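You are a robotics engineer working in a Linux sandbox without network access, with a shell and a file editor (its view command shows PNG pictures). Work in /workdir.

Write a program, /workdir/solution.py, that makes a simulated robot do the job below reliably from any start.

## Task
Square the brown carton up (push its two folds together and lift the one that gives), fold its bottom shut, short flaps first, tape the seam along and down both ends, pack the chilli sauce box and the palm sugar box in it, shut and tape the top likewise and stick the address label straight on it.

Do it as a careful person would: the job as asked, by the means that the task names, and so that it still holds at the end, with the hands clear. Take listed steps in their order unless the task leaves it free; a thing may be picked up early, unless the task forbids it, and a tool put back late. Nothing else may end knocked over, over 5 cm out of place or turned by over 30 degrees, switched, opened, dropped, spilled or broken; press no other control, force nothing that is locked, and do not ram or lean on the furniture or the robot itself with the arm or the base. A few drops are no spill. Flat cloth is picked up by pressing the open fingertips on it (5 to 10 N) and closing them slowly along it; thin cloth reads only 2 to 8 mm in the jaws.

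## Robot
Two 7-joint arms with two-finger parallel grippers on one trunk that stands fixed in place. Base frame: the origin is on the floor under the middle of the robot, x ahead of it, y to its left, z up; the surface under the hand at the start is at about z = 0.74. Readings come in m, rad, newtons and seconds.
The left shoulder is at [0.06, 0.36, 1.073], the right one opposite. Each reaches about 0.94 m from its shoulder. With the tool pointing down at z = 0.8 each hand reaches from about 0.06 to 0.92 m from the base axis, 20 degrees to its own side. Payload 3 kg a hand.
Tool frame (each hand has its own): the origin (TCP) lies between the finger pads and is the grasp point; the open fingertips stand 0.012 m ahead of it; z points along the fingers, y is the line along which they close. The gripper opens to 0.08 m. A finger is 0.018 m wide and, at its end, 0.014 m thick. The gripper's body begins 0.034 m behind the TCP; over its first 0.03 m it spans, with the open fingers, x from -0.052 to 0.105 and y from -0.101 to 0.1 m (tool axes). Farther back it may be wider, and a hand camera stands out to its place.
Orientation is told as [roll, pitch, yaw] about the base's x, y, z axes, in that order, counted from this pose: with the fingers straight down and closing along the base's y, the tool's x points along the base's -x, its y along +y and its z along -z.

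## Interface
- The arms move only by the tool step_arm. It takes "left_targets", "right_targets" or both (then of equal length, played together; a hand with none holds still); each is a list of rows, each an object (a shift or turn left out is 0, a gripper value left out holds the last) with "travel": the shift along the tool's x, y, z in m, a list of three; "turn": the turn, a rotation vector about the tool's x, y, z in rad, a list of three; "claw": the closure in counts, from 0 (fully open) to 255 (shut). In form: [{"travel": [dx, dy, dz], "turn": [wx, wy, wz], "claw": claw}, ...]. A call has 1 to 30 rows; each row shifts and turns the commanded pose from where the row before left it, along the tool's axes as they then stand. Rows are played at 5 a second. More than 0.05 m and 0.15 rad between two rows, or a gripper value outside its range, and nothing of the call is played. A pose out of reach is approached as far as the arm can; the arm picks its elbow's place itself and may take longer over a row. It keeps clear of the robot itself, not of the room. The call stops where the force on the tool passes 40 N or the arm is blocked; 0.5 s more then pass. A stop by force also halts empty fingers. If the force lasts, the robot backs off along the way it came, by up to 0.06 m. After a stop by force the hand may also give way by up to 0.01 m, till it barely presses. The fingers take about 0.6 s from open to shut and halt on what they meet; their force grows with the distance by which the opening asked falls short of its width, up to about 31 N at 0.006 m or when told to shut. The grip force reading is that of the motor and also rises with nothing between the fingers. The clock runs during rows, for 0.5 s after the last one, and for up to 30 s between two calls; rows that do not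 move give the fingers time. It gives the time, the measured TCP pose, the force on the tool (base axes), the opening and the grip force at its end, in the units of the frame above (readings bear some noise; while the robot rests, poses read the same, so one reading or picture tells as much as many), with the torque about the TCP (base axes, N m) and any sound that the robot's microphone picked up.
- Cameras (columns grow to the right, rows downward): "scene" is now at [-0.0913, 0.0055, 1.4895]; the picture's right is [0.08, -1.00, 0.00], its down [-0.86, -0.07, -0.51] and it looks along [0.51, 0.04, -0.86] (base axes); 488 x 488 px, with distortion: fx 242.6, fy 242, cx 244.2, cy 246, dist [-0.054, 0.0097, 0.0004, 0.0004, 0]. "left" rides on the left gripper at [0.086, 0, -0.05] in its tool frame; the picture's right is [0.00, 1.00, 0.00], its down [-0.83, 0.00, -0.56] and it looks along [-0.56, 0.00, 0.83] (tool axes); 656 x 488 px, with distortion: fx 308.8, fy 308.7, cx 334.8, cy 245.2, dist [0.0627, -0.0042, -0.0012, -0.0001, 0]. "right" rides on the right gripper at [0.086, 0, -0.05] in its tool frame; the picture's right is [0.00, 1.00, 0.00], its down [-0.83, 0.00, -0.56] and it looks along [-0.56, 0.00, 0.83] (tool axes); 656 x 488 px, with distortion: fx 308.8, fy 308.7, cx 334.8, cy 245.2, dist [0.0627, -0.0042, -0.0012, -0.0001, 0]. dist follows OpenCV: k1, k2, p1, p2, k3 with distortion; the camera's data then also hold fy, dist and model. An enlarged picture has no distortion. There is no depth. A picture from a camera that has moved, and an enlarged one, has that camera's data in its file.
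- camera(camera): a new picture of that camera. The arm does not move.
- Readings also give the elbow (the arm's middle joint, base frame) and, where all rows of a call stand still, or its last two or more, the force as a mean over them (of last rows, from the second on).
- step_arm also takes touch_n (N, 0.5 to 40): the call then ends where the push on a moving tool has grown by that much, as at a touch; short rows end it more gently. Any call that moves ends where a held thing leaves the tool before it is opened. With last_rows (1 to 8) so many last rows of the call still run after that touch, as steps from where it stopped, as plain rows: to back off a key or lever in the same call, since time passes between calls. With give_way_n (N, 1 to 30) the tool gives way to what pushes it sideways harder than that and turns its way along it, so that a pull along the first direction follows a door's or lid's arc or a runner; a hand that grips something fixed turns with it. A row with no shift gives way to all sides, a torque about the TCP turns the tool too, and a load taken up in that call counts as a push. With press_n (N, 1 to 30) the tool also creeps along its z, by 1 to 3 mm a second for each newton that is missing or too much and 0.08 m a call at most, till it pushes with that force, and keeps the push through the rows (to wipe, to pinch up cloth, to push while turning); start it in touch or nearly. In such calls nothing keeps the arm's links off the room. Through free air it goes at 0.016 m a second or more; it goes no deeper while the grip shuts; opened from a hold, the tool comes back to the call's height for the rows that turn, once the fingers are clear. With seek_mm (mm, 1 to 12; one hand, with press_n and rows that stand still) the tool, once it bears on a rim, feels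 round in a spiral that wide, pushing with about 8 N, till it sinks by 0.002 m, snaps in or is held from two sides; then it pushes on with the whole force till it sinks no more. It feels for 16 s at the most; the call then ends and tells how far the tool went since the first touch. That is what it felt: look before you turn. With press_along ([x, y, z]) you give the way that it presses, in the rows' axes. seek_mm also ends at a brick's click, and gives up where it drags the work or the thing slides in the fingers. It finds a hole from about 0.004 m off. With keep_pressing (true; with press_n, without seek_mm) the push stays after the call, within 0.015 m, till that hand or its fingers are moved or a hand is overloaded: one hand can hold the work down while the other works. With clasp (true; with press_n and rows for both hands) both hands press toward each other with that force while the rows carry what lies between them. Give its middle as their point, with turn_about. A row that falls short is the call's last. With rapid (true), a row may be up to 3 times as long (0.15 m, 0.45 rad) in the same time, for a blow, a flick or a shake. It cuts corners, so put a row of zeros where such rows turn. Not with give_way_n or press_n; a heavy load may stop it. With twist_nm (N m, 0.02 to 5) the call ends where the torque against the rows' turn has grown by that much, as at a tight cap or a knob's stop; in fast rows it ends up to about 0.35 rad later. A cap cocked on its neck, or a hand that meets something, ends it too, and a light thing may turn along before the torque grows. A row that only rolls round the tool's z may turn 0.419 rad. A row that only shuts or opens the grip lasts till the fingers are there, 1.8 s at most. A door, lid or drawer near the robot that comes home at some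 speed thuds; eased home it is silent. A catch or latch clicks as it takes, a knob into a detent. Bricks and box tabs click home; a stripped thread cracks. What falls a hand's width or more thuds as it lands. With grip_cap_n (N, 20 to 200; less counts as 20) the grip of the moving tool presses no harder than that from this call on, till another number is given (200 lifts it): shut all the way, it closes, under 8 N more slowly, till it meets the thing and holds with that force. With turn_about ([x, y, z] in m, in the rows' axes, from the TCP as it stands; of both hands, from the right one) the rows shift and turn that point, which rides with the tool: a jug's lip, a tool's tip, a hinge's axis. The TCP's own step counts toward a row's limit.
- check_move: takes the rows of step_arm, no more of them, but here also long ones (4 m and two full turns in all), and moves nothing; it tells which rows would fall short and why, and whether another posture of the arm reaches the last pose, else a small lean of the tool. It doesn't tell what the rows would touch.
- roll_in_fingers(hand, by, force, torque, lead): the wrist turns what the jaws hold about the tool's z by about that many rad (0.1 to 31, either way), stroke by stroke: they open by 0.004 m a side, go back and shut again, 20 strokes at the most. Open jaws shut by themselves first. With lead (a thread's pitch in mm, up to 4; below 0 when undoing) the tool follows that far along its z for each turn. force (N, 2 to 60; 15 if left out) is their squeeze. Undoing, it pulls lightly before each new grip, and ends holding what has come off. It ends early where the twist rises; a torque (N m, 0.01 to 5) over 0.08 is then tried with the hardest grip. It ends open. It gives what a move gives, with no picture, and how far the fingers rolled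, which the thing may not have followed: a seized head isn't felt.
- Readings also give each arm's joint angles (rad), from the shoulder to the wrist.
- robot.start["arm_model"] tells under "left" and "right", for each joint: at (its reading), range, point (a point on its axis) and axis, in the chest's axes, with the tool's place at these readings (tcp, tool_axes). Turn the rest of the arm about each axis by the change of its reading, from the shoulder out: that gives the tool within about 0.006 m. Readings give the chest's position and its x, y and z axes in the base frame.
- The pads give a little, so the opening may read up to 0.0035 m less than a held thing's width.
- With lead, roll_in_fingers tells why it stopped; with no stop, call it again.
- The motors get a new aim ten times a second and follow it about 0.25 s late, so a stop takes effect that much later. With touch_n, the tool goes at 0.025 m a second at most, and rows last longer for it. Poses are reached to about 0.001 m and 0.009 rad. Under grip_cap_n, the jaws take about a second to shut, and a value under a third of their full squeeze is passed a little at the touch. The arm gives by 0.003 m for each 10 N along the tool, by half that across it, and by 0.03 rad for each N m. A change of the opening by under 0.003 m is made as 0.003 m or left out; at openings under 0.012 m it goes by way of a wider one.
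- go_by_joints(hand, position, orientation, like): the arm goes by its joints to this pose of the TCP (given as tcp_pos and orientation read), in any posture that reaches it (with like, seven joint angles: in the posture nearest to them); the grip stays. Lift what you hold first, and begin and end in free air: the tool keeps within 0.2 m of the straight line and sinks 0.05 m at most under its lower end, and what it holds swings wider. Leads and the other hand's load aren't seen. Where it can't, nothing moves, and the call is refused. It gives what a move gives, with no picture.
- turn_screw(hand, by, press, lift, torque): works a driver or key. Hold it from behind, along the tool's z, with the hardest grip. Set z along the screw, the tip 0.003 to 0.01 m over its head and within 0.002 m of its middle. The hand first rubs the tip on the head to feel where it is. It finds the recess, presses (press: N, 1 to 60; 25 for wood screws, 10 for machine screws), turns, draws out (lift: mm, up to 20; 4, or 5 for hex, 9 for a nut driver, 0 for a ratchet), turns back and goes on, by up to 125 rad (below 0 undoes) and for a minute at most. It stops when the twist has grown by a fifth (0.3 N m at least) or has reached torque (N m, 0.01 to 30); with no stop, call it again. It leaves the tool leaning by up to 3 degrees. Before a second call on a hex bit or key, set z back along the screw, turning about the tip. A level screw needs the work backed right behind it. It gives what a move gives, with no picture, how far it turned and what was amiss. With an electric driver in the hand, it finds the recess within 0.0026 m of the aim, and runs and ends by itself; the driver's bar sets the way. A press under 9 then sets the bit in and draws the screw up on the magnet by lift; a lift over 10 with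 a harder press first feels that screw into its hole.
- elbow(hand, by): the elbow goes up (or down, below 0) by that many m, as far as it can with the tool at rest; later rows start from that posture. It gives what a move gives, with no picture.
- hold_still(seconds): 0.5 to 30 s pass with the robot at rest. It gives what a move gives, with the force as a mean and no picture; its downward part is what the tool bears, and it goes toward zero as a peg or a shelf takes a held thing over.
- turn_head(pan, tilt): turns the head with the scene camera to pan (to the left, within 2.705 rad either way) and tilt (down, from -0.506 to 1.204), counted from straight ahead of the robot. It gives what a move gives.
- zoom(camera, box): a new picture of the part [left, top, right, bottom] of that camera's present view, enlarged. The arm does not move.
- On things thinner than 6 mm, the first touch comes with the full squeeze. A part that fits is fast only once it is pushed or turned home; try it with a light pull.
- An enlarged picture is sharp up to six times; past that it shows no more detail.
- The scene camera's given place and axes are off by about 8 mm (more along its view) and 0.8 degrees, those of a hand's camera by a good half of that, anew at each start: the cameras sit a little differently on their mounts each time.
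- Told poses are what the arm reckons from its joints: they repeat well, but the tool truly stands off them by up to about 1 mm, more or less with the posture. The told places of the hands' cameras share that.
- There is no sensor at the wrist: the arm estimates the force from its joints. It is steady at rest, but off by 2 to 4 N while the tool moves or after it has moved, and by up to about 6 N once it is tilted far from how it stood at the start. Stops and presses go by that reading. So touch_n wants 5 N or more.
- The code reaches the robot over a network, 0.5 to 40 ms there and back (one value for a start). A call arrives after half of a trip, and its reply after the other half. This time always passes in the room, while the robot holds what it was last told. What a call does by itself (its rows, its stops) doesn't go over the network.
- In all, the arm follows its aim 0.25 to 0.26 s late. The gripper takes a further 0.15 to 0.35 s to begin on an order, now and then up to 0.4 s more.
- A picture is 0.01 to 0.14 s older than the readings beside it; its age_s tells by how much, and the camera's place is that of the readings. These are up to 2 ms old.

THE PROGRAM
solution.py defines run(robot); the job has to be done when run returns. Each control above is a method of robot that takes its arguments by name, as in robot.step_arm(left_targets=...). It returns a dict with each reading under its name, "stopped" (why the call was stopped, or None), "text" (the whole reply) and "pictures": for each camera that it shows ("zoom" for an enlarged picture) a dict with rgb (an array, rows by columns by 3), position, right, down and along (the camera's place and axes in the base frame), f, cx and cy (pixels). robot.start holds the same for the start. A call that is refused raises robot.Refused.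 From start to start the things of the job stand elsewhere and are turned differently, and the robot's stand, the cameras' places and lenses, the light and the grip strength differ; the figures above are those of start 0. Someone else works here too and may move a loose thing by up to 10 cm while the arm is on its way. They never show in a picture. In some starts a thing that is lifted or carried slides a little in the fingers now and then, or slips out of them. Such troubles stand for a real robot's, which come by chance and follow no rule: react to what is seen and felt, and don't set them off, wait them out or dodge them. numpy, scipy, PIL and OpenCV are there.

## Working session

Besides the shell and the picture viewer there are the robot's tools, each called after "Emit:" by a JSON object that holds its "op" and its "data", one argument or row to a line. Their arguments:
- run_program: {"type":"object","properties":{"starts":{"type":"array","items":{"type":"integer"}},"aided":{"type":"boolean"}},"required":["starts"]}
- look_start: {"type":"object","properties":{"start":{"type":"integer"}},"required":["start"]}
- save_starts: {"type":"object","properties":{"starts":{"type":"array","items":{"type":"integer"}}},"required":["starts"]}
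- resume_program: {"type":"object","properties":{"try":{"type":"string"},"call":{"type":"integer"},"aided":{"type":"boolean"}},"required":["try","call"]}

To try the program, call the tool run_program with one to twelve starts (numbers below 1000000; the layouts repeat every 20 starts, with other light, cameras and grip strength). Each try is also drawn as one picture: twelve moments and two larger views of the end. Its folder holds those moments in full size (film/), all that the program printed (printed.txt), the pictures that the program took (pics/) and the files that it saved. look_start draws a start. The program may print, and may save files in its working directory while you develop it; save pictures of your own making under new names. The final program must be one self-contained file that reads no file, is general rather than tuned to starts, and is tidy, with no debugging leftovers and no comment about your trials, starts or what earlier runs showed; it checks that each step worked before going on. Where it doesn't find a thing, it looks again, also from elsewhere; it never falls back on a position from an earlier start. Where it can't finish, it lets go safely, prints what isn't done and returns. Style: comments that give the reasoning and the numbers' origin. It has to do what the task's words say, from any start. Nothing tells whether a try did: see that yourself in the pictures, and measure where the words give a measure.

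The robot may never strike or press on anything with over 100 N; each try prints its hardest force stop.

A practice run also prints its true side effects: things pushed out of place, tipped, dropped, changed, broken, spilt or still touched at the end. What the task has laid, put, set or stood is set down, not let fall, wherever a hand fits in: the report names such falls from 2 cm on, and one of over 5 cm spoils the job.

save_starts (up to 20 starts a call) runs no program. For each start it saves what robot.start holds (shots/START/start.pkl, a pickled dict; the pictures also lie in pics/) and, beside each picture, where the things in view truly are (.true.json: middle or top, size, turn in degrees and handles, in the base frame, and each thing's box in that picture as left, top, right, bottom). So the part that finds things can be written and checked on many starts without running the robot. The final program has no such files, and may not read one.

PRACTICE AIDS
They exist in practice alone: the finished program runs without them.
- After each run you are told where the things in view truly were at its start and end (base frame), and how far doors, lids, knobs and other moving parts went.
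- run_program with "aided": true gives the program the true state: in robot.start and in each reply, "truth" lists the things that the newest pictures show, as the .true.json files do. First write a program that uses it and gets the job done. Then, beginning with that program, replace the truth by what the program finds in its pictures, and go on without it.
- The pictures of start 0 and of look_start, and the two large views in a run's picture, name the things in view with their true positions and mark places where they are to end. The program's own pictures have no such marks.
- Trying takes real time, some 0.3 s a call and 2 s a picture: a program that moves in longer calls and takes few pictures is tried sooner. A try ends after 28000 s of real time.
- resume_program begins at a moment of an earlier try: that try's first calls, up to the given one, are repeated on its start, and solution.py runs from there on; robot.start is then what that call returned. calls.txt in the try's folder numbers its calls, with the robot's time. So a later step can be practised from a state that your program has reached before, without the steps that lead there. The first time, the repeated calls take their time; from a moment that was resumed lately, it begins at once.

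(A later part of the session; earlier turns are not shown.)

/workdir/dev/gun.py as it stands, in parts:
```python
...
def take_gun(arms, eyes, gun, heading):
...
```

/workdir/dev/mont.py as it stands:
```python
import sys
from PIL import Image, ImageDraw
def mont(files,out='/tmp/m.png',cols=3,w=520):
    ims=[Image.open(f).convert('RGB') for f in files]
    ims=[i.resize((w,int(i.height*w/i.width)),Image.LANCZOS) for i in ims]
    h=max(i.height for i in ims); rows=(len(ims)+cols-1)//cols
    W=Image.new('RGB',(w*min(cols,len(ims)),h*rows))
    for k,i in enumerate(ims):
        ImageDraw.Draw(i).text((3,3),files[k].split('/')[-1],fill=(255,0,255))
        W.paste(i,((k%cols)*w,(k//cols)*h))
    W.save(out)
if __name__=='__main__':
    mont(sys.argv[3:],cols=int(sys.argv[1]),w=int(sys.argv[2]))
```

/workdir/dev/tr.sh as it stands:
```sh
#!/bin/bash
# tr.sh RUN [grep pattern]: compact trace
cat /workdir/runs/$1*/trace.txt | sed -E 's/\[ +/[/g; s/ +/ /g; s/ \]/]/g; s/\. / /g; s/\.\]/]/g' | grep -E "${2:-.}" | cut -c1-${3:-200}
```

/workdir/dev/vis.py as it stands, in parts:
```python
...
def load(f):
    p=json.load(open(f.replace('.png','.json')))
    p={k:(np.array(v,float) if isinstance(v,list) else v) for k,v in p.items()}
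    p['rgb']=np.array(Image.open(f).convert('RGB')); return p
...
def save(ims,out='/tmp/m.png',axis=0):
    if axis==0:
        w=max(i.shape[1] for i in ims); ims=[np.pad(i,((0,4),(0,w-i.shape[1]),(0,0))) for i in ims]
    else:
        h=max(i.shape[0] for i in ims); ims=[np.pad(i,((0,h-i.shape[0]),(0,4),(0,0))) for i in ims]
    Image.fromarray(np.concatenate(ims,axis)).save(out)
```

View /workdir/runs/090_start210/film.png

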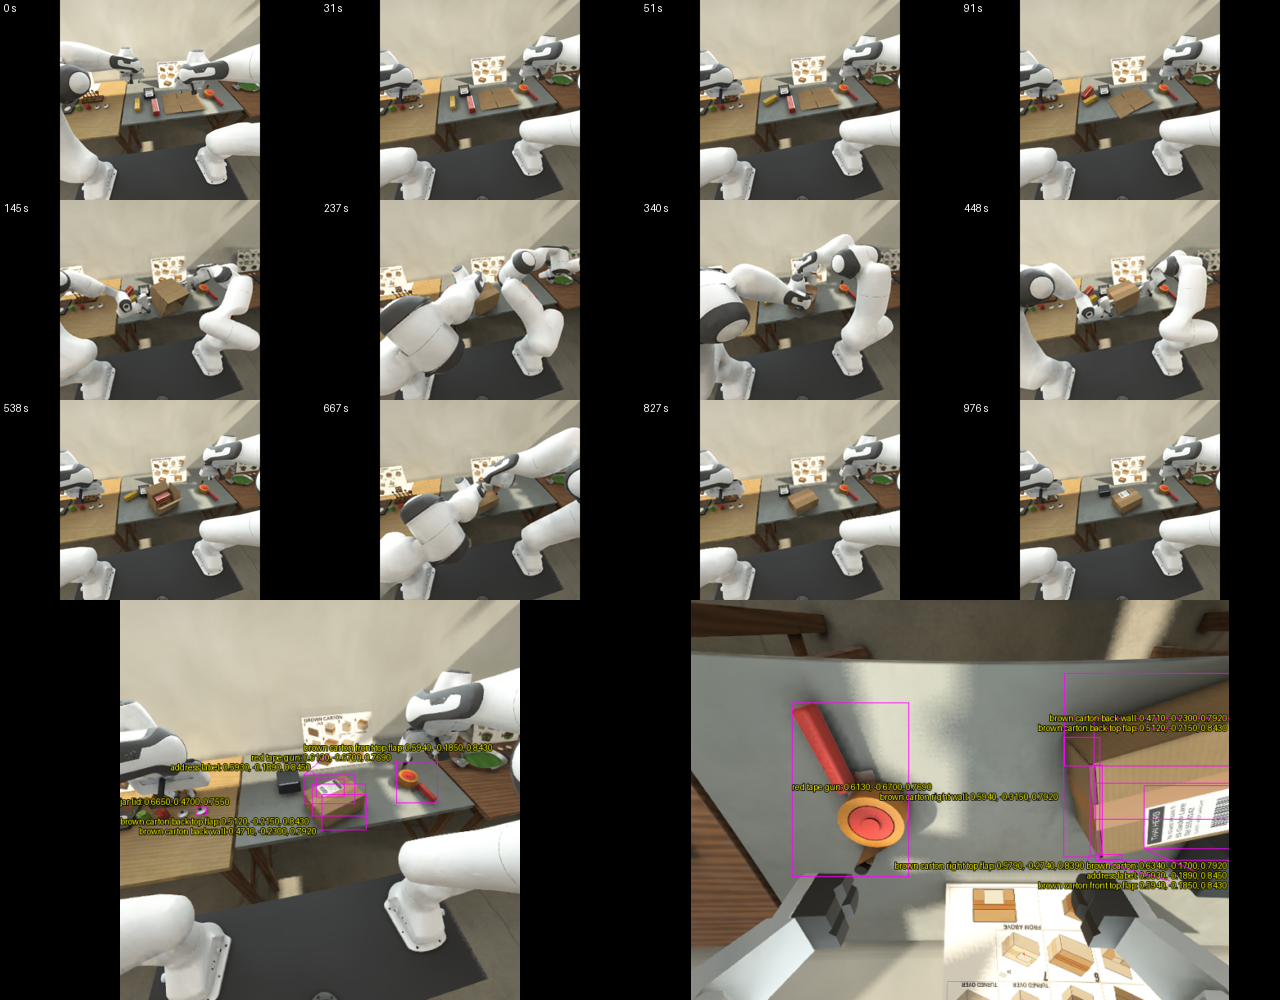

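```bash
cd /workdir/dev; ./tr.sh 090_start210 '.' 150 | sed -n '/^3[5-9][0-9] /p' | cut -c1-170; ls ../runs/090_start210/pics | grep -E '^(39|38|42|43)'
```

```text
350 611 go_b withdraw:235 r[0.451 -0.5 1.08] F[-1 0 -1] w0.0600 q[-0.2 -0.4 -0.1 2.5 -0.1 1.1 -0.3] 
351 zoom loc locate:648 scene
352 615 go_b take_gun approach:633 r[0.53 -0.705 1.024] F[0 -0 -2] w0.0600 q[0.7 1 -1.7 2.3 1.8 1.5 1.3] 
353 616 step take_gun approach:633 r[0.529 -0.705 0.914] F[-1 -2 -0] w0.0600 q[0.6 1.1 -1.5 2.3 2 1.4 1.2] 
354 camera take_gun approach:633 right
355 617 step strip take_gun:1035 r[0.522 -0.703 0.81] F[1 -1 0] w0.0600 q[0.5 1.2 -1.2 2.2 2.2 1.4 1] 
356 619 step strip take_gun:1036 r[0.523 -0.703 0.775] F[-4 -3 1] w0.0600 q[0.4 1.2 -1.2 2.2 2.2 1.4 1] 
357 620 step strip take_gun:1036 r[0.523 -0.703 0.775] F[-3 -3 -0] w0.0219 q[0.4 1.2 -1.2 2.2 2.2 1.4 1] 
358 627 step strip take_gun:1037 r[0.669 -0.724 1.012] F[-2 -2 -6] w0.0219 q[0.6 1.2 -1.6 1.9 1.9 1.1 -1.2] 
359 629 step strip take_gun:1037 r[0.659 -0.736 1.029] F[1 -1 -5] w0.0219 q[0.4 1.1 -1.5 1.8 1.9 1.6 -1.8] 
360 camera strip see_grip:1005 right
361 633 step lay_strip roll:1091 r[0.674 -0.522 0.89] F[-1 -0 -6] w0.0219 q[0.3 1 -1.1 1.9 2 1.9 -1.2] 
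362 634 step lay_strip roll:1091 r[0.671 -0.514 0.89] F[-1 -1 -7] w0.0219 q[0.3 1 -1.1 1.9 2 1.9 -1.2] 
363 635 step lay_strip roll:1091 r[0.67 -0.513 0.889] F[-1 0 -8] w0.0219 q[0.3 1 -1.1 1.9 2 1.9 -1.2] 
364 636 step lay_strip roll:1091 r[0.67 -0.511 0.89] F[-1 -0 -8] w0.0219 q[0.3 1 -1.1 1.9 2 1.9 -1.2] 
365 637 step lay_strip roll:1091 r[0.669 -0.51 0.89] F[0 -1 -8] w0.0219 q[0.3 1 -1.1 1.9 2 1.9 -1.2] 
366 637 step lay_strip roll:1091 r[0.669 -0.509 0.889] F[-1 -1 -7] w0.0219 q[0.3 1 -1.1 1.9 2 1.9 -1.2] 
367 638 step lay_strip roll:1091 r[0.668 -0.507 0.889] F[-1 -1 -6] w0.0219 q[0.4 1 -1.1 1.9 2 1.9 -1.2] 
368 639 step lay_strip roll:1091 r[0.667 -0.507 0.89] F[0 -4 -7] w0.0219 q[0.4 1 -1.1 1.9 2 1.9 -1.2] 
369 640 step lay_strip roll:1091 r[0.667 -0.507 0.89] F[1 -6 -7] w0.0219 q[0.4 1 -1.1 1.9 2 1.9 -1.2] heard: rip
370 642 step lay_strip roll:1091 r[0.666 -0.506 0.929] F[1 -6 -7] w0.0220 q[0.4 0.9 -1.1 1.9 1.9 1.9 -1.2] heard: rip
371 648 step lay_strip roll:1091 r[0.59 -0.292 1.105] F[-1 -1 -5] w0.0219 q[0.4 -0.3 -0.2 2.6 0.7 -0 -0.9] heard: rip
372 649 step lay_strip roll:1091 r[0.591 -0.293 1.095] F[-0 -4 -2] w0.0219 q[0.4 -0.2 -0.2 2.6 0.7 -0.1 -0.9] 
373 651 step lay_strip roll:1091 r[0.571 -0.239 1.095] F[3 -9 -1] w0.0264 q[0.1 -0.3 0.2 2.6 0.6 -0.1 -0.7] 
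374 652 step lay_strip roll:1091 r[0.57 -0.235 1.104] F[-0 -2 -4] w0.0219 q[0.2 -0.3 0.2 2.6 0.6 -0 -0.7] heard: rip
375 657 step lay_strip roll:1091 r[0.591 -0.294 1.095] F[-0 -4 1] w0.0219 q[0.5 -0.2 -0.2 2.6 0.8 -0.1 -0.9] heard: snap, rip
376 658 step lay_strip roll:1091 r[0.572 -0.24 1.093] F[2 -7 3] w0.0264 q[0.1 -0.3 0.2 2.6 0.6 -0.1 -0.7] 
377 660 step lay_strip roll:1091 r[0.57 -0.236 1.105] F[-1 -3 0] w0.0220 q[0.2 -0.3 0.2 2.6 0.6 -0 -0.7] heard: rip
378 665 step lay_strip roll:1091 r[0.592 -0.293 1.087] F[1 -6 -5] w0.0220 q[0.5 -0.2 -0.2 2.6 0.8 -0.1 -1] heard: rip, rip, rip
379 667 step lay_strip roll:1091 r[0.572 -0.241 1.085] F[2 -10 -7] w0.0272 q[0.2 -0.2 0.2 2.6 0.7 -0.1 -0.7] 
380 668 step lay_strip roll:1091 r[0.571 -0.237 1.102] F[1 -4 -2] w0.0270 q[0.1 -0.3 0.2 2.6 0.7 -0.1 -0.7] heard: rip
381 670 step lay_strip roll:1091 r[0.639 -0.425 1.114] F[-0 -1 -7] w0.0219 q[0.4 -0.2 -0.5 2.3 1 0.5 -1.3] 
382 camera strip see_grip:1005 right
383 677 step strip put_gun:1045 r[0.626 -0.814 0.965] F[-1 -2 -4] w0.0219 q[0.2 1 -1.2 1.5 0.8 1.2 0.7] heard: snap
384 681 step strip put_gun:1045 r[0.514 -0.706 0.774] F[-1 -1 6] w0.0219 q[0.1 0.9 -0.9 2.2 2 1.1 0.8] 
385 682 step strip put_gun:1046 r[0.514 -0.705 0.774] F[0 -1 -0] w0.0599 q[0.1 0.8 -0.9 2.2 2 1.1 0.8] 
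386 685 step put_gun withdraw:234 r[0.513 -0.705 1.048] F[-1 0 -2] w0.0599 q[0.9 0.3 -1.7 2.3 1.3 0.9 1.3] 
387 688 go_b put_gun withdraw:235 r[0.45 -0.5 1.08] F[-0 -1 -1] w0.0599 q[-0.2 -0.4 -0.2 2.5 -0.1 1.1 -0.3] 
388 zoom find guesses:590 scene
389 zoom loc locate:648 scene
390 692 step strip tape_lies:1126 r[0.619 -0.364 0.962] F[-1 0 -0] w0.0800 q[0.1 0.2 -0.2 2.1 0.3 1 -2.1] 
391 camera strip tape_lies:1127 right
392 693 step tape_lies withdraw:234 r[0.62 -0.364 1.05] F[-1 -0 -0] w0.0800 q[0.1 0.1 -0.2 2 0.2 1.1 -2.1] 
393 696 go_b tape_lies withdraw:235 r[0.45 -0.5 1.08] F[-2 -1 0] w0.0800 q[-0.2 -0.4 -0.2 2.5 -0.1 1.1 -0.3] 
394 698 step strip hold_seam:965 l[0.515 -0.072 0.867] F[-0 -0 1] w0.0597 q[-1.4 -0.9 2 2 1.4 0.8 -1.4] 
395 699 step strip hold_seam:967 l[0.515 -0.071 0.859] F[-0 0 6] w0.0597 q[-1.4 -0.9 2.1 2 1.5 0.8 -1.4] 
396 702 go_b take_gun approach:633 r[0.53 -0.704 1.024] F[2 -1 -2] w0.0800 q[0.7 1 -1.7 2.3 1.8 1.5 1.3] 
397 704 step take_gun approach:633 r[0.529 -0.704 0.915] F[0 -2 0] w0.0599 q[0.6 1.1 -1.5 2.3 2 1.4 1.2] 
398 camera take_gun approach:633 right
399 705 step strip take_gun:1035 r[0.522 -0.704 0.809] F[-1 0 -1] w0.0599 q[0.5 1.2 -1.2 2.3 2.2 1.4 1] 
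397_zoom.json
397_zoom.png
430_right.json
430_right.png
436_zoom.json
436_zoom.png
437_zoom.json
437_zoom.png
439_right.json
439_right.png
```

```bash
cd /workdir/dev; ls ../runs/090_start210/pics | grep png | tr '\n' ' '; echo; ./tr.sh 090_start200 '.' 150 | awk '$1>=120 || /^#/' | grep -vE 'withdraw' | sed -E 's/q\[[^]]*\]//; s/step (lay_strip|strip) //' | sed -n '20,175p'
```

```text
000_left.png 000_right.png 000_scene.png 007_scene.png 008_scene.png 009_zoom.png 010_zoom.png 011_zoom.png 012_zoom.png 014_left.png 016_left.png 019_zoom.png 021_left.png 024_left.png 029_right.png 031_right.png 035_scene.png 036_zoom.png 037_zoom.png 038_scene.png 039_zoom.png 040_scene.png 041_zoom.png 042_scene.png 043_zoom.png 044_scene.png 045_zoom.png 047_left.png 059_zoom.png 060_zoom.png 061_zoom.png 062_zoom.png 063_zoom.png 064_scene.png 065_zoom.png 067_left.png 079_zoom.png 080_zoom.png 081_zoom.png 082_zoom.png 083_scene.png 084_zoom.png 085_zoom.png 098_zoom.png 099_scene.png 100_zoom.png 101_zoom.png 102_zoom.png 103_zoom.png 104_zoom.png 135_zoom.png 152_zoom.png 163_zoom.png 185_zoom.png 189_right.png 196_right.png 217_right.png 224_zoom.png 225_zoom.png 227_right.png 231_zoom.png 256_zoom.png 261_right.png 268_right.png 283_right.png 290_zoom.png 291_zoom.png 293_right.png 298_zoom.png 322_zoom.png 332_zoom.png 333_zoom.png 335_left.png 346_left.png 350_zoom.png 351_zoom.png 353_left.png 359_zoom.png 360_scene.png 361_zoom.png 363_left.png 373_left.png 376_zoom.png 397_zoom.png 400_right.png 406_right.png 430_right.png 436_zoom.png 437_zoom.png 439_right.png 447_right.png 453_right.png 473_right.png 479_zoom.png 480_zoom.png 482_right.png 488_zoom.png 511_zoom.png 516_right.png 522_right.png 537_right.png 543_zoom.png 544_zoom.png 546_right.png 551_zoom.png 552_zoom.png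 563_zoom.png 565_left.png 589_zoom.png 590_zoom.png 
# find chilli (0.6623, 0.3525, -29.5 deg) err 5.8 0.4 0.5 0.77
# find palm (0.4776, 0.3358, 4.4 deg) err -5.5 1.6 -0.6 0.81
# work (0.4680, -0.0800, 15.0 deg)
# STEP 1 square the carton up call 64
# locate opened carton (0.4738, -0.1030, 14.9 deg) err 2.5 -1.7 -0.1 skew 15.7 0.88
# locate standing on its flaps carton (0.4687, -0.0827, 14.7 deg) err 2.5 -3.0 -0.3 skew 1.0 0.97
# locate standing with its far flap spread carton (0.4710, -0.0839, 14.9 deg) err 2.8 -3.2 -0.1 skew 2.3 0.97
# STEP 2 fold its bottom shut call 111
120 180 step shut_flaps:946 l[0.409 -0.022 0.946] F[0 -2 8] w0.0000  
121 182 step shut_flaps:953 r[0.634 -0.121 0.978] F[0 2 1] w0.0600  
122 185 step shut_flaps:954 r[0.549 -0.143 1.012] F[2 1 -1] w0.0600  
123 189 step shut_flaps:955 r[0.49 -0.159 0.945] F[-3 -0 9] w0.0598  
124 190 step shut_flaps:957 l[0.384 -0.008 0.984] F[-1 -0 1] w0.0000  
125 192 step shut_flaps hold_seam:965 l[0.446 0.012 0.952] F[-0 0 2] w0.0602  
126 193 step shut_flaps hold_seam:967 l[0.445 0.012 0.943] F[-2 -0 8] w0.0600  
127 194 step shut_flaps:959 r[0.498 -0.188 1.022] F[-1 2 -2] w0.0600  
130 zoom loc locate:648 scene
# locate shut carton (0.4678, -0.0834, 12.3 deg) err 1.8 -2.9 0.3 skew 2.9 0.75
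# STEP 3 tape its bottom call 130
131 202 go_b take_gun approach:633 r[0.502 -0.552 1.024] F[-0 2 -2] w0.0600  
132 204 step take_gun approach:633 r[0.503 -0.553 0.915] F[0 3 -2] w0.0600  
133 camera take_gun approach:633 right
# approach gun (0.5866, -0.5084, 16.2 deg) err -2.1 1.2 0.2 0.72
134 205 take_gun:1035 r[0.501 -0.553 0.809] F[-0 1 0] w0.0600  
135 207 take_gun:1036 r[0.5 -0.554 0.776] F[-1 2 2] w0.0600  
136 208 take_gun:1036 r[0.5 -0.553 0.775] F[-0 2 1] w0.0218  
137 210 take_gun:1037 r[0.481 -0.574 0.858] F[-0 2 -2] w0.0000  stopped in row 5 (right hand): the held thi
140 zoom find guesses:590 scene
# find gun (0.5635, -0.5292, 16.1 deg) err 0.1 -1.3 -0.9 0.70
141 zoom loc locate:648 scene
# locate shut carton (0.4683, -0.0833, 12.3 deg) err 1.8 -2.7 0.3 skew 2.9 0.75
142 219 tape_lies:1126 r[0.513 -0.288 1.048] F[-1 3 -1] w0.0799  
143 camera strip tape_lies:1127 right
146 223 hold_seam:965 l[0.448 0.013 0.952] F[-1 -1 8] w0.0600  
147 224 hold_seam:967 l[0.449 0.013 0.943] F[-2 0 14] w0.0595  
148 227 go_b take_gun approach:633 r[0.477 -0.572 1.025] F[-1 4 -3] w0.0799  
149 228 step take_gun approach:633 r[0.477 -0.571 0.914] F[0 2 -3] w0.0600  
150 camera take_gun approach:633 right
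# approach gun (0.5602, -0.5282, 16.5 deg) err -2.8 0.6 -0.5 0.78
151 230 take_gun:1035 r[0.474 -0.572 0.809] F[0 3 -1] w0.0600  
152 232 take_gun:1036 r[0.473 -0.571 0.775] F[0 1 2] w0.0600  
153 233 take_gun:1036 r[0.473 -0.571 0.775] F[0 3 1] w0.0218  
154 240 take_gun:1037 r[0.658 -0.567 1.021] F[-0 2 -8] w0.0218  
155 240 take_gun:1037 r[0.653 -0.571 1.029] F[1 1 -6] w0.0218  
156 camera strip see_grip:1005 right
# grip -0.0977 41.9
157 244 roll:1091 r[0.543 -0.452 0.974] F[-1 4 -7] w0.0218  
158 246 roll:1091 r[0.542 -0.444 0.974] F[1 0 -8] w0.0218  
159 246 roll:1091 r[0.542 -0.443 0.974] F[1 -0 -9] w0.0218  
160 247 roll:1091 r[0.54 -0.441 0.974] F[2 -0 -9] w0.0218  
161 248 roll:1091 r[0.541 -0.44 0.974] F[1 0 -10] w0.0218  
162 248 roll:1091 r[0.54 -0.438 0.974] F[0 0 -9] w0.0218  
163 249 roll:1091 r[0.54 -0.437 0.974] F[0 -2 -9] w0.0218  
164 250 roll:1091 r[0.54 -0.437 0.974] F[-0 -2 -9] w0.0218  heard: rip
165 252 roll:1091 r[0.539 -0.436 1.014] F[0 -2 -6] w0.0218  heard: rip
166 258 roll:1091 r[0.492 -0.213 1.189] F[-0 2 -6] w0.0218  
167 259 roll:1091 r[0.492 -0.212 1.183] F[-1 3 1] w0.0218  heard: rip
168 260 roll:1091 r[0.478 -0.153 1.183] F[1 0 1] w0.0218  heard: rip
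169 263 lay_strip:1116 l[0.379 0.326 1.05] F[-0 -0 1] w0.0602  
170 266 roll:1091 r[0.441 0.014 1.183] F[0 0 -0] w0.0218  heard: rip, rip, rip
171 270 roll:1091 r[0.521 -0.352 1.2] F[0 2 -7] w0.0218  heard: snap
172 camera strip see_grip:1005 right
# grip -0.0972 42.2
173 277 put_gun:1045 r[0.587 -0.636 0.941] F[0 4 -6] w0.0218  
174 280 put_gun:1045 r[0.497 -0.551 0.774] F[-1 3 3] w0.0218  
175 282 put_gun:1046 r[0.496 -0.552 0.775] F[-0 2 -1] w0.0600  
178 zoom find guesses:590 scene
179 camera guesses pictures:582 scene
180 zoom find guesses:596 scene
# find gun (0.5870, -0.5094, 15.5 deg) err 0.2 -2.6 -1.5 0.87
181 zoom loc locate:648 scene
# locate shut carton (0.4687, -0.0837, 11.4 deg) err 2.6 -2.8 -0.6 skew 2.2 0.83
182 294 tape_lies:1126 r[0.511 -0.289 1.046] F[-0 2 -1] w0.0799  
183 camera strip tape_lies:1127 right
186 300 hold_seam:965 l[0.449 0.013 0.95] F[-0 -1 1] w0.0602  
187 301 hold_seam:967 l[0.45 0.013 0.942] F[-3 1 14] w0.0602  
188 304 go_b take_gun approach:633 r[0.5 -0.55 1.025] F[-0 4 -3] w0.0799  
189 306 step take_gun approach:633 r[0.5 -0.552 0.914] F[-1 1 -2] w0.0600  
190 camera take_gun approach:633 right
# approach gun (0.5838, -0.5067, 16.7 deg) err -2.0 0.9 -0.3 0.73
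191 307 take_gun:1035 r[0.498 -0.551 0.81] F[-0 2 -2] w0.0600  
192 309 take_gun:1036 r[0.498 -0.551 0.775] F[0 2 2] w0.0600  
193 311 take_gun:1036 r[0.498 -0.551 0.775] F[0 1 1] w0.0218  
194 317 take_gun:1037 r[0.659 -0.544 1.024] F[1 3 -0] w0.0259  
195 318 take_gun:1037 r[0.653 -0.548 1.03] F[0 0 -2] w0.0252  
196 camera strip see_grip:1005 right
# grip -0.1614 4.5
197 324 roll:1091 r[0.55 -0.51 1.004] F[-0 3 -7] w0.0218  
198 326 roll:1091 r[0.549 -0.502 1.004] F[0 2 -8] w0.0218  
199 327 roll:1091 r[0.548 -0.501 1.005] F[1 2 -8] w0.0218  
200 327 roll:1091 r[0.548 -0.498 1.004] F[-0 2 -8] w0.0218  
201 328 roll:1091 r[0.548 -0.498 1.004] F[-0 1 -7] w0.0218  
202 329 roll:1091 r[0.548 -0.496 1.004] F[0 2 -7] w0.0218  
203 329 roll:1091 r[0.548 -0.495 1.004] F[0 2 -8] w0.0218  
204 330 roll:1091 r[0.546 -0.493 1.004] F[1 1 -7] w0.0218  
205 331 roll:1091 r[0.546 -0.491 1.004] F[0 2 -7] w0.0218  
206 332 roll:1091 r[0.547 -0.49 1.004] F[0 2 -7] w0.0218  
207 332 roll:1091 r[0.546 -0.488 1.004] F[1 2 -8] w0.0218  
208 333 roll:1091 r[0.546 -0.487 1.004] F[1 2 -8] w0.0218  
209 334 roll:1091 r[0.545 -0.486 1.004] F[1 2 -8] w0.0218  
210 334 roll:1091 r[0.545 -0.484 1.003] F[1 2 -8] w0.0218  
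211 337 roll:1091 r[0.545 -0.484 1.044] F[0 2 -8] w0.0218  
212 343 roll:1091 r[0.489 -0.209 1.253] F[1 2 -7] w0.0218  
213 344 roll:1091 r[0.49 -0.21 1.244] F[1 2 -7] w0.0218  
214 346 roll:1091 r[0.477 -0.15 1.244] F[0 2 -8] w0.0218  
215 347 roll:1091 r[0.477 -0.15 1.252] F[-2 2 -8] w0.0218  
216 352 roll:1091 r[0.489 -0.209 1.242] F[0 2 -7] w0.0218  
217 354 roll:1091 r[0.476 -0.15 1.241] F[1 2 -8] w0.0218  
218 355 roll:1091 r[0.477 -0.151 1.252] F[-0 2 -9] w0.0218  
219 361 roll:1091 r[0.489 -0.21 1.239] F[0 4 -5] w0.0218  
220 363 roll:1091 r[0.476 -0.151 1.238] F[1 1 -7] w0.0218  
221 364 roll:1091 r[0.476 -0.151 1.252] F[1 3 -8] w0.0218  
222 366 roll:1091 r[0.52 -0.365 1.262] F[1 2 -6] w0.0218  
223 camera strip see_grip:1005 right
# grip -0.1236 36.0
224 374 put_gun:1045 r[0.596 -0.654 0.968] F[0 2 -1] w0.0221  
225 377 put_gun:1045 r[0.473 -0.56 0.774] F[-1 3 3] w0.0218  
226 378 put_gun:1046 r[0.473 -0.56 0.772] F[-1 3 -0] w0.0600  
229 zoom find guesses:590 scene
230 camera guesses pictures:582 scene
231 zoom find guesses:596 scene
# find gun (0.6169, -0.5023, 15.6 deg) err 0.2 -2.5 -1.4 0.88
232 zoom loc locate:648 scene
# locate shut carton (0.4696, -0.0836, 11.6 deg) err 2.5 -3.2 -0.4 skew 2.4 0.68
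233 388 tape_lies:1126 r[0.512 -0.29 1.046] F[-1 1 -1] w0.0799  
234 camera strip tape_lies:1127 right
237 392 hold_seam:965 l[0.449 0.013 0.95] F[-0 0 1] w0.0602  
238 394 hold_seam:967 l[0.451 0.012 0.942] F[-1 1 13] w0.0602  
239 397 go_b take_gun approach:633 r[0.53 -0.545 1.025] F[2 2 -1] w0.0799  
240 398 step take_gun approach:633 r[0.53 -0.544 0.915] F[-1 1 -1] w0.0600  
241 camera take_gun approach:633 right
# approach gun (0.6133, -0.4995, 16.7 deg) err -2.4 1.3 -0.3 0.73
242 399 take_gun:1035 r[0.527 -0.543 0.81] F[-1 -0 -2] w0.0600  
243 401 take_gun:1036 r[0.526 -0.543 0.775] F[0 3 1] w0.0600  
244 402 take_gun:1036 r[0.527 -0.543 0.775] F[0 4 1] w0.0218  
245 408 take_gun:1037 r[0.676 -0.545 0.997] F[-2 1 -3] w0.0000  stopped in row 24 (right hand): the held t
248 zoom find guesses:590 scene
249 camera guesses pictures:582 scene
250 zoom find guesses:596 scene
251 zoom find guesses:596 scene
252 zoom find guesses:596 scene
253 zoom find guesses:596 scene
254 zoom find guesses:596 scene
255 zoom find guesses:596 scene
256 zoom find guesses:596 scene
257 zoom find guesses:596 scene
258 414 step pictures look_down:576 r[0.346 -0.252 1.12] F[-1 2 1] w0.0000  
259 camera pictures look_down:577 right
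260 417 step pictures look_down:576 r[0.347 -0.148 1.121] F[1 0 -1] w0.0000  
261 zoom :0 scene
262 418 step :0 l[0.451 0.013 0.943] F[-0 -1 1] w0.0799  
265 423 step :0 r[0.347 -0.148 1.121] F[1 1 -0] w0.0799  
```

```bash
cd /workdir/runs; ls 090_start200/pics | grep png | tr '\n' ' ' | cut -c400-; cd 090_start200/pics; R=$(ls *_right.png | tail -14); echo $R; rm -f /tmp/m.png; python3 ../../../dev/mont.py 4 400 $R ../../090_start210/pics/439_right.png ../../090_start210/pics/482_right.png
```

```text
ng 068_zoom.png 069_scene.png 070_zoom.png 071_zoom.png 072_zoom.png 073_zoom.png 074_zoom.png 105_zoom.png 123_zoom.png 134_zoom.png 158_zoom.png 161_right.png 169_zoom.png 170_zoom.png 172_right.png 180_right.png 187_right.png 205_right.png 212_zoom.png 213_scene.png 214_zoom.png 215_zoom.png 217_right.png 225_right.png 231_right.png 261_right.png 268_zoom.png 269_scene.png 270_zoom.png 271_zoom.png 273_right.png 280_right.png 288_zoom.png 289_scene.png 290_zoom.png 291_zoom.png 292_zoom.png 293_zoom.png 294_zoom.png 295_zoom.png 296_zoom.png 297_zoom.png 299_right.png 301_zoom.png 
019_right.png 021_right.png 161_right.png 172_right.png 180_right.png 187_right.png 205_right.png 217_right.png 225_right.png 231_right.png 261_right.png 273_right.png 280_right.png 299_right.png
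```

View /tmp/m.png

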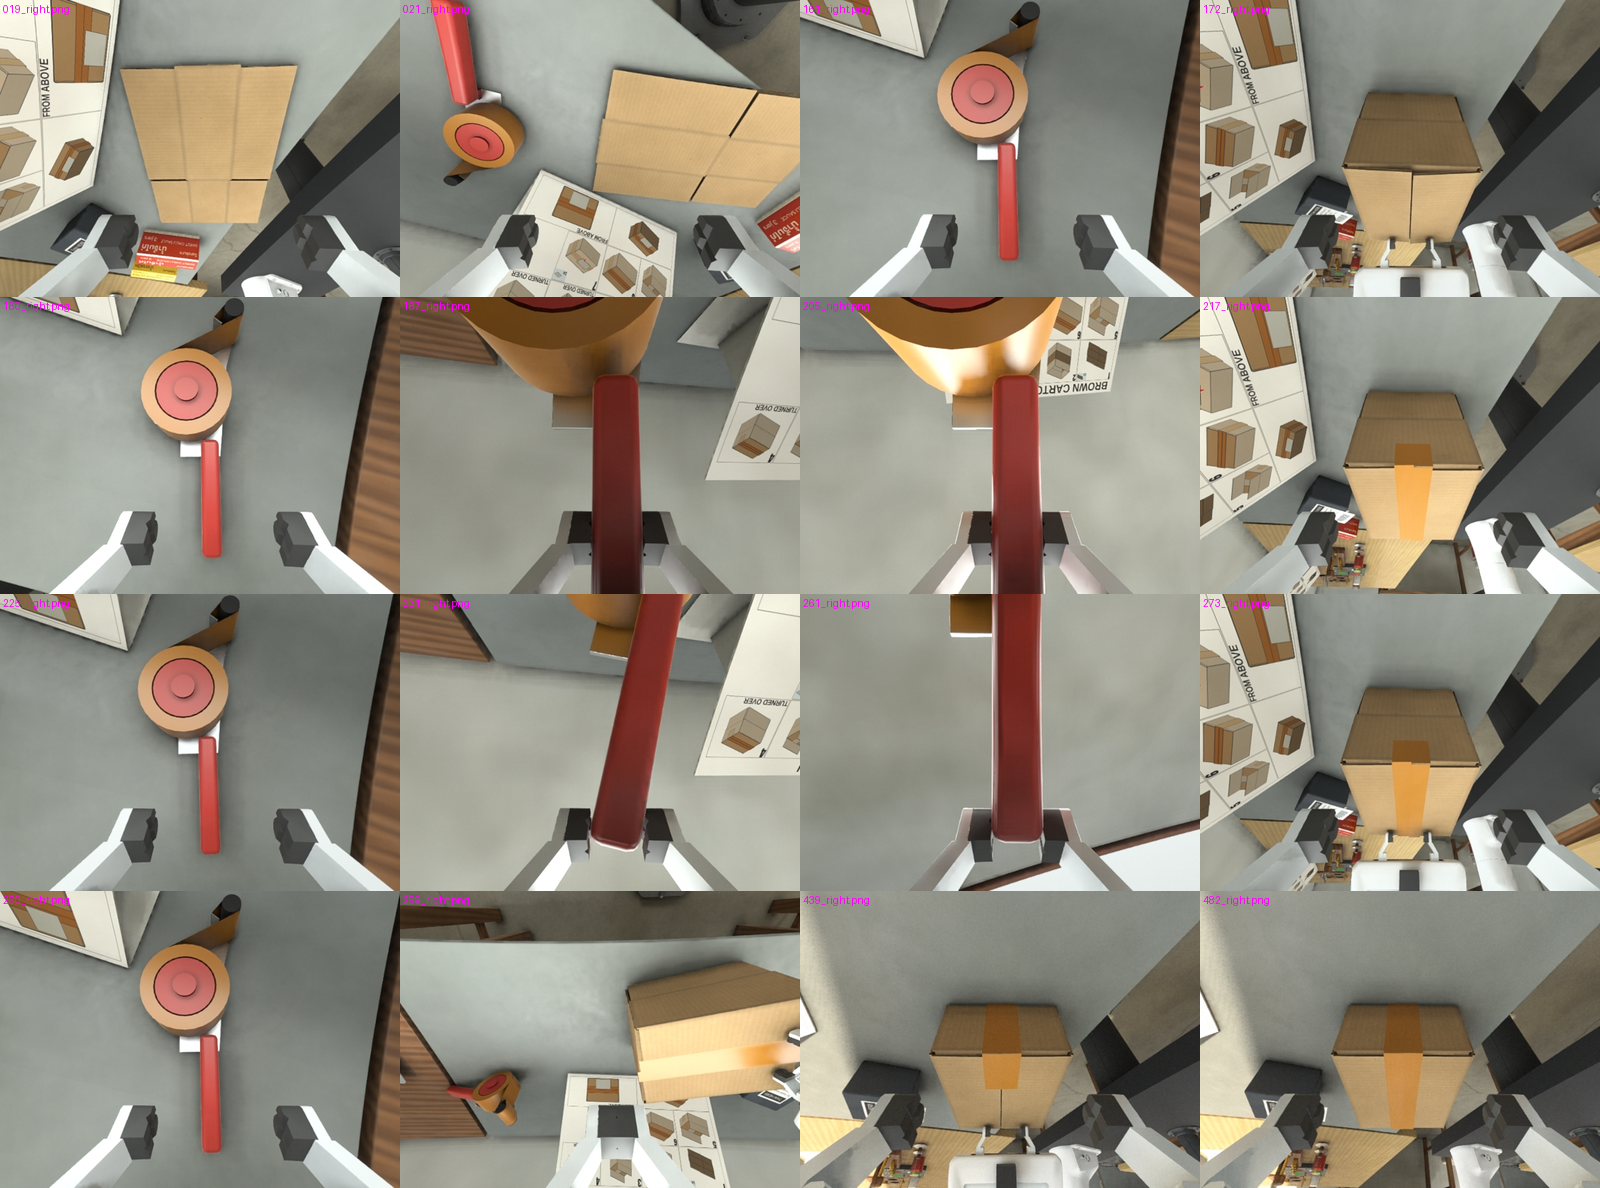

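```bash
cd /workdir/runs; for d in 0[6-9]*; do n=$(grep -c "left the tool\|the held thi" $d/trace.txt 2>/dev/null); g=$(grep -c "take_gun.*w0.02" $d/trace.txt 2>/dev/null); [ "$n" != "0" ] && echo $d slips=$n; done; ls | wc -l; ls | sed 's/.*start//' | sort -n | uniq -c | tr '\n' ';'; cd 090_start200; python3 - <<E
import pickle
T=pickle.load(open('truth.pkl','rb'))
for k in (250,259,261):
    print(k,T[k][1].get('red tape gun'))
E
rm -f /tmp/m.png; python3 - <<E
from PIL import Image
a=Image.open('pics/299_right.png').crop((60,230,260,430)).resize((600,600),Image.LANCZOS)
b=Image.open('pics/288_zoom.png').resize((600,600)); c=Image.open('pics/301_zoom.png').resize((600,600))
W=Image.new('RGB',(1800,600)); [W.paste(x,(600*i,0)) for i,x in enumerate((a,b,c))]; W.save('/tmp/m.png')
E
```

```text
060_start21 slips=
061_start21 slips=
062_start21 slips=
063_start21 slips=
064_start21 slips=
065_start21 slips=
066_start21 slips=
067_start21 slips=
068_start21 slips=
069_start21 slips=
070_start21 slips=
071_start21 slips=
072_start21 slips=
073_start21 slips=
074_start21 slips=
075_start21 slips=
076_start100 slips=
076_start104 slips=
076_start106 slips=
076_start110 slips=
076_start117 slips=
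076_start119 slips=
080_start24 slips=
084_start24 slips=1
090_start200 slips=2
090_start217 slips=2
107
     15 1;      1 2;      2 3;      7 4;      1 5;      1 6;      1 10;      8 17;     46 21;      9 24;      1 100;      1 104;      1 106;      1 110;      1 117;      1 119;      1 200;      2 204;      1 206;      2 210;      2 217;      2 219;250 {'name': 'red tape gun', 'centre': [0.698, -0.61, 0.789], 'size': [0.307, 0.125, 0.058], 'yaw': 105.0, 'tilt': 90, 'foot_top_z': [0.674, 0.903], 'handles': [[0.723, -0.7, 0.77]]}
259 None
261 None
```

View /tmp/m.png

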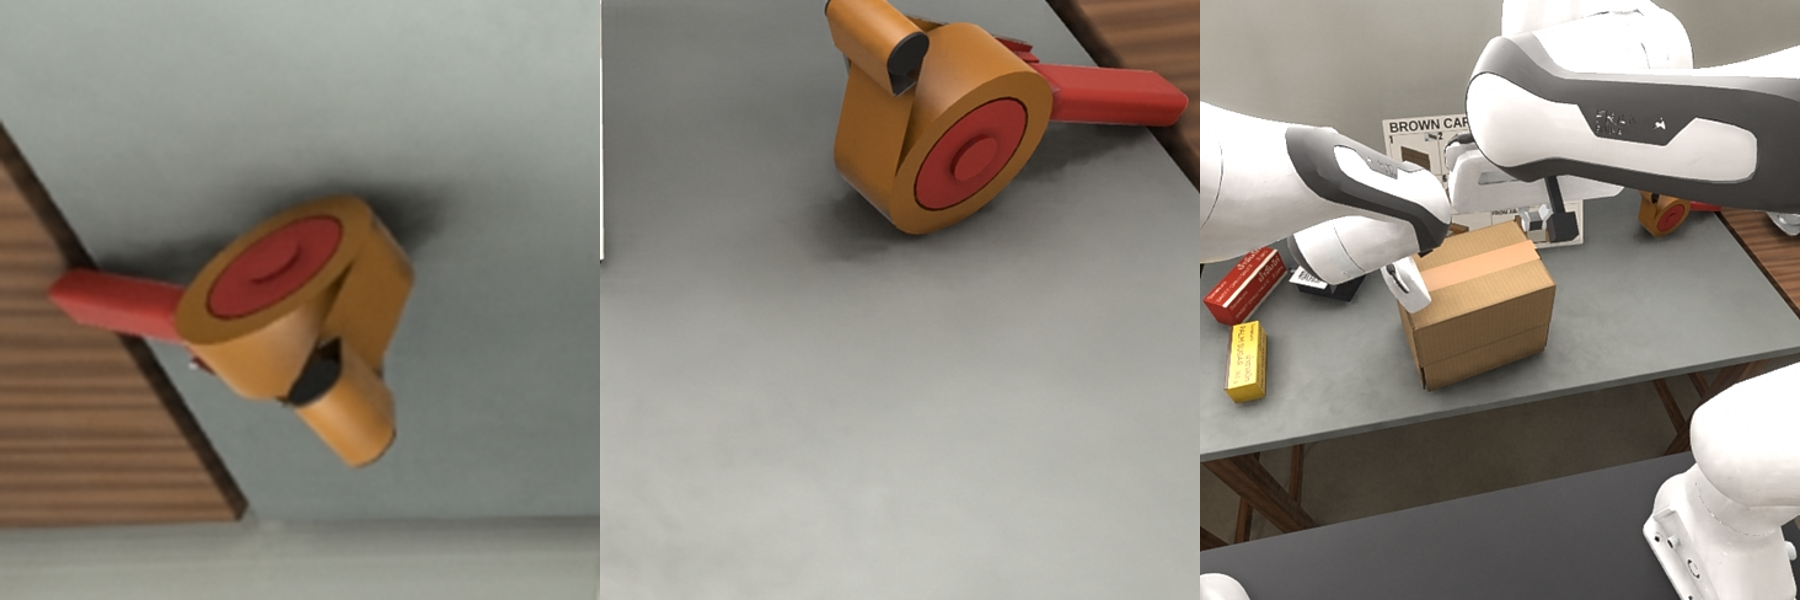

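```bash
cd /workdir/dev; for s in 204 219 206; do echo == $s; cat ../runs/090_start$s/printed.txt | cut -c1-330; ./tr.sh 090_start$s '.' 230 | grep -v withdraw | tail -16 | grep -v "zoom\|camera" | head -11; done; ./tr.sh 088 'take_folds' 230
```

```text
== 204
SPY 93  take_folds:773 stopped in row 4 (left hand): the force on the tool passed its limit at 40 N (the readings are from after the stop); the commanded pose is now the measured one ['stops so far: 1, the hardest at 40 N']
TROUBLE call 93 stopped in row 4 (left hand): the force on the tool passed its limit at 40 N (the readings are from after the stop); the commanded pose is now the measured one [('square_up', 1324), ('take_folds', 773), ('move', 176), ('take', 191)]
# find gun (0.6250, -0.5731, 8.9 deg) err 0.6 -2.2 -1.1 0.91
# find label (0.7267, 0.1027, -0.3 deg) err 1.7 -2.3 -0.3 0.96
# find chilli (0.7140, 0.2530, -29.5 deg) err 3.3 -1.6 0.5 0.72
# find palm (0.5209, 0.2973, 0.5 deg) err -2.9 1.7 0.5 0.89
# work (0.5530, -0.0800, 15.0 deg)
# STEP 1 square the carton up call 89
90 88 step take_folds:770 l[0.518 0.051 0.919] F[-1 -1 4] w0.0594 q[0.4 0.3 0.2 2.1 -0.2 0.8 -0.6] r[0.635 -0.377 0.92] F[1 -2 -0] w0.0594 q[0 0.3 -0 2.1 -0.1 0.7 -1.8] 
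91 90 step take_folds:770 l[0.518 0.051 0.77] F[-2 2 1] w0.0594 q[0.4 0.6 0.2 2.1 -0.3 0.5 -0.5] r[0.634 -0.378 0.772] F[-1 -2 0] w0.0594 q[0 0.6 -0.1 2.1 -0 0.4 -1.8] 
92 91 step take_folds:771 l[0.518 0.05 0.754] F[-2 1 5] w0.0594 q[0.4 0.6 0.2 2.1 -0.3 0.5 -0.5] r[0.634 -0.378 0.754] F[-2 -1 2] w0.0594 q[0 0.6 -0.1 2.1 -0 0.4 -1.8] 
93 92 step take_folds:773 l[0.52 0.044 0.754] F[-0 -1 2] w0.0595 q[0.4 0.6 0.2 2.1 -0.3 0.5 -0.5] r[0.632 -0.371 0.754] F[1 -0 1] w0.0594 q[0 0.6 -0.1 2.1 -0.1 0.4 -1.8] stopped in row 4 (left hand): the force on the tool passed i
95 93 step :0 l[0.519 0.044 0.754] F[0 -1 2] w0.0799 q[0.4 0.6 0.2 2.1 -0.3 0.5 -0.5] 
== 219
SPY 91 stand_bottom_up tip_over:818 stopped in row 4 (right hand): the force on the tool passed its limit at 40 N (the readings are from after the stop); the commanded pose is now the measured one ['stops so far: 1, the hardest at 40 N']
TROUBLE call 91 stopped in row 4 (right hand): the force on the tool passed its limit at 40 N (the readings are from after the stop); the commanded pose is now the measured one [('square_up', 1333), ('stand_bottom_up', 838), ('tip_over', 818), ('move', 176), ('take', 191)]
76 85 step open_sleeve:783 l[0.425 -0.164 0.88] F[-2 2 1] w0.0603 q[0.5 0.5 0.4 2 -0.3 0.5 -0.1] r[0.532 -0.46 0.88] F[2 -4 2] w0.0603 q[-0.1 0.2 -0.1 2.4 0.1 0.6 -2.3] 
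77 87 step open_sleeve:783 l[0.428 -0.172 0.89] F[-0 0 -2] w0.0603 q[0.5 0.5 0.4 2.1 -0.3 0.3 -0.1] r[0.523 -0.436 0.894] F[1 -3 -1] w0.0603 q[-0.1 0.1 -0.1 2.5 0.1 0.6 -2.2] 
78 89 step open_sleeve:783 l[0.43 -0.181 0.898] F[-1 -1 -0] w0.0603 q[0.5 0.5 0.5 2.1 -0.3 0.1 -0.1] r[0.513 -0.407 0.905] F[0 -2 -2] w0.0603 q[-0.1 0 -0 2.5 0.1 0.6 -2.1] 
79 90 step open_sleeve:783 l[0.434 -0.188 0.906] F[-1 3 0] w0.0603 q[0.5 0.5 0.5 2.2 -0.3 -0.1 -0.1] r[0.502 -0.379 0.912] F[-0 -5 -0] w0.0601 q[-0.1 -0 -0 2.6 0.1 0.6 -2.1] 
80 93 step open_sleeve:783 l[0.418 -0.146 0.848] F[-0 -1 0] w0.0603 q[0.5 0.6 0.4 2.3 -0.3 -0.3 -0.1] r[0.503 -0.378 0.914] F[-2 1 -1] w0.0603 q[-0.1 -0 -0 2.6 0.1 0.7 -2.1] 
81 96 step open_sleeve:783 l[0.41 -0.122 0.8] F[-1 -1 -1] w0.0603 q[0.6 0.6 0.3 2.3 -0.3 -0.3 -0.2] r[0.502 -0.376 0.917] F[-1 -0 -2] w0.0603 q[-0.1 -0 -0 2.6 0.1 0.7 -2.1] 
82 98 step open_sleeve:783 l[0.407 -0.115 0.765] F[-0 -2 0] w0.0603 q[0.6 0.7 0.2 2.3 -0.3 -0.3 -0.2] r[0.501 -0.374 0.919] F[-1 -0 -1] w0.0603 q[-0 -0 0 2.6 0.1 0.7 -2.1] 
83 100 step open_sleeve:785 l[0.397 -0.086 0.845] F[1 -1 -0] w0.0603 q[0.4 0.4 0.4 2.4 -0.3 -0.2 -0.1] r[0.528 -0.449 0.919] F[-1 -2 -1] w0.0603 q[-0.1 0.1 -0.1 2.4 0.1 0.7 -2.2] 
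# locate opened carton (0.4623, -0.2646, 19.9 deg) err -0.2 -1.6 -0.1 skew 17.5 0.77
89 115 go_b stand_bottom_up level_hands:806 l[0.399 -0.09 1.051] F[1 -2 0] w0.0603 q[-0.9 0.3 1.7 2.5 2.6 0.8 -1.6] 
90 117 go_b stand_bottom_up level_hands:806 r[0.546 -0.496 1.05] F[-2 4 4] w0.0603 q[-0.9 0.7 0.4 1.6 0.8 2.2 -0.8] 
== 206
TROUBLE call 66 left hand out of reach, approached as far as the arm can: row 15 (row 15: the arm is stretched; short by 0.009 m and 0.017 rad) [('prepare', 1291), ('make_room', 1317), ('slide_flat', 724), ('move', 176), ('take', 193)]
# find carton (0.6766, -0.2917, -23.4 deg) err -1.3 0.0 -0.4 1.00
# find gun (0.7565, -0.5776, 10.3 deg) 0.92
# find label (0.7565, 0.1755, -31.7 deg) err 0.7 -0.1 0.3 1.00
# find chilli (0.8095, 0.3156, 0.5 deg) err -1.5 -0.6 0.5 0.69
# find palm (0.6138, 0.2882, -29.4 deg) err -0.6 -0.6 0.6 0.95
# work (0.6030, -0.0900, 20.0 deg)
66 69 step make_room slide_flat:724 l[0.687 -0.176 0.923] F[-1 -0 1] w0.0000 q[0.6 1.3 0.3 0.4 0 1.4 -1.3] r[0.644 -0.37 0.92] F[0 1 0] w0.0000 q[0 0.3 -0.1 2.1 0.6 0.7 -1.7] 
68 71 step :0 l[0.687 -0.176 0.923] F[-1 -0 1] w0.0800 q[0.6 1.3 0.3 0.4 0 1.4 -1.3] 
71 77 step :0 r[0.643 -0.37 0.92] F[1 1 -0] w0.0800 q[0 0.3 -0.1 2.2 0.6 0.7 -1.7] 
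```

```bash
cd /workdir/runs; rm -f /tmp/m.png; python3 ../dev/mont.py 3 600 $(for s in 204 219 206; do ls 090_start$s/pics/*zoom.png | tail -1; done)
```

```text
(no output)
```

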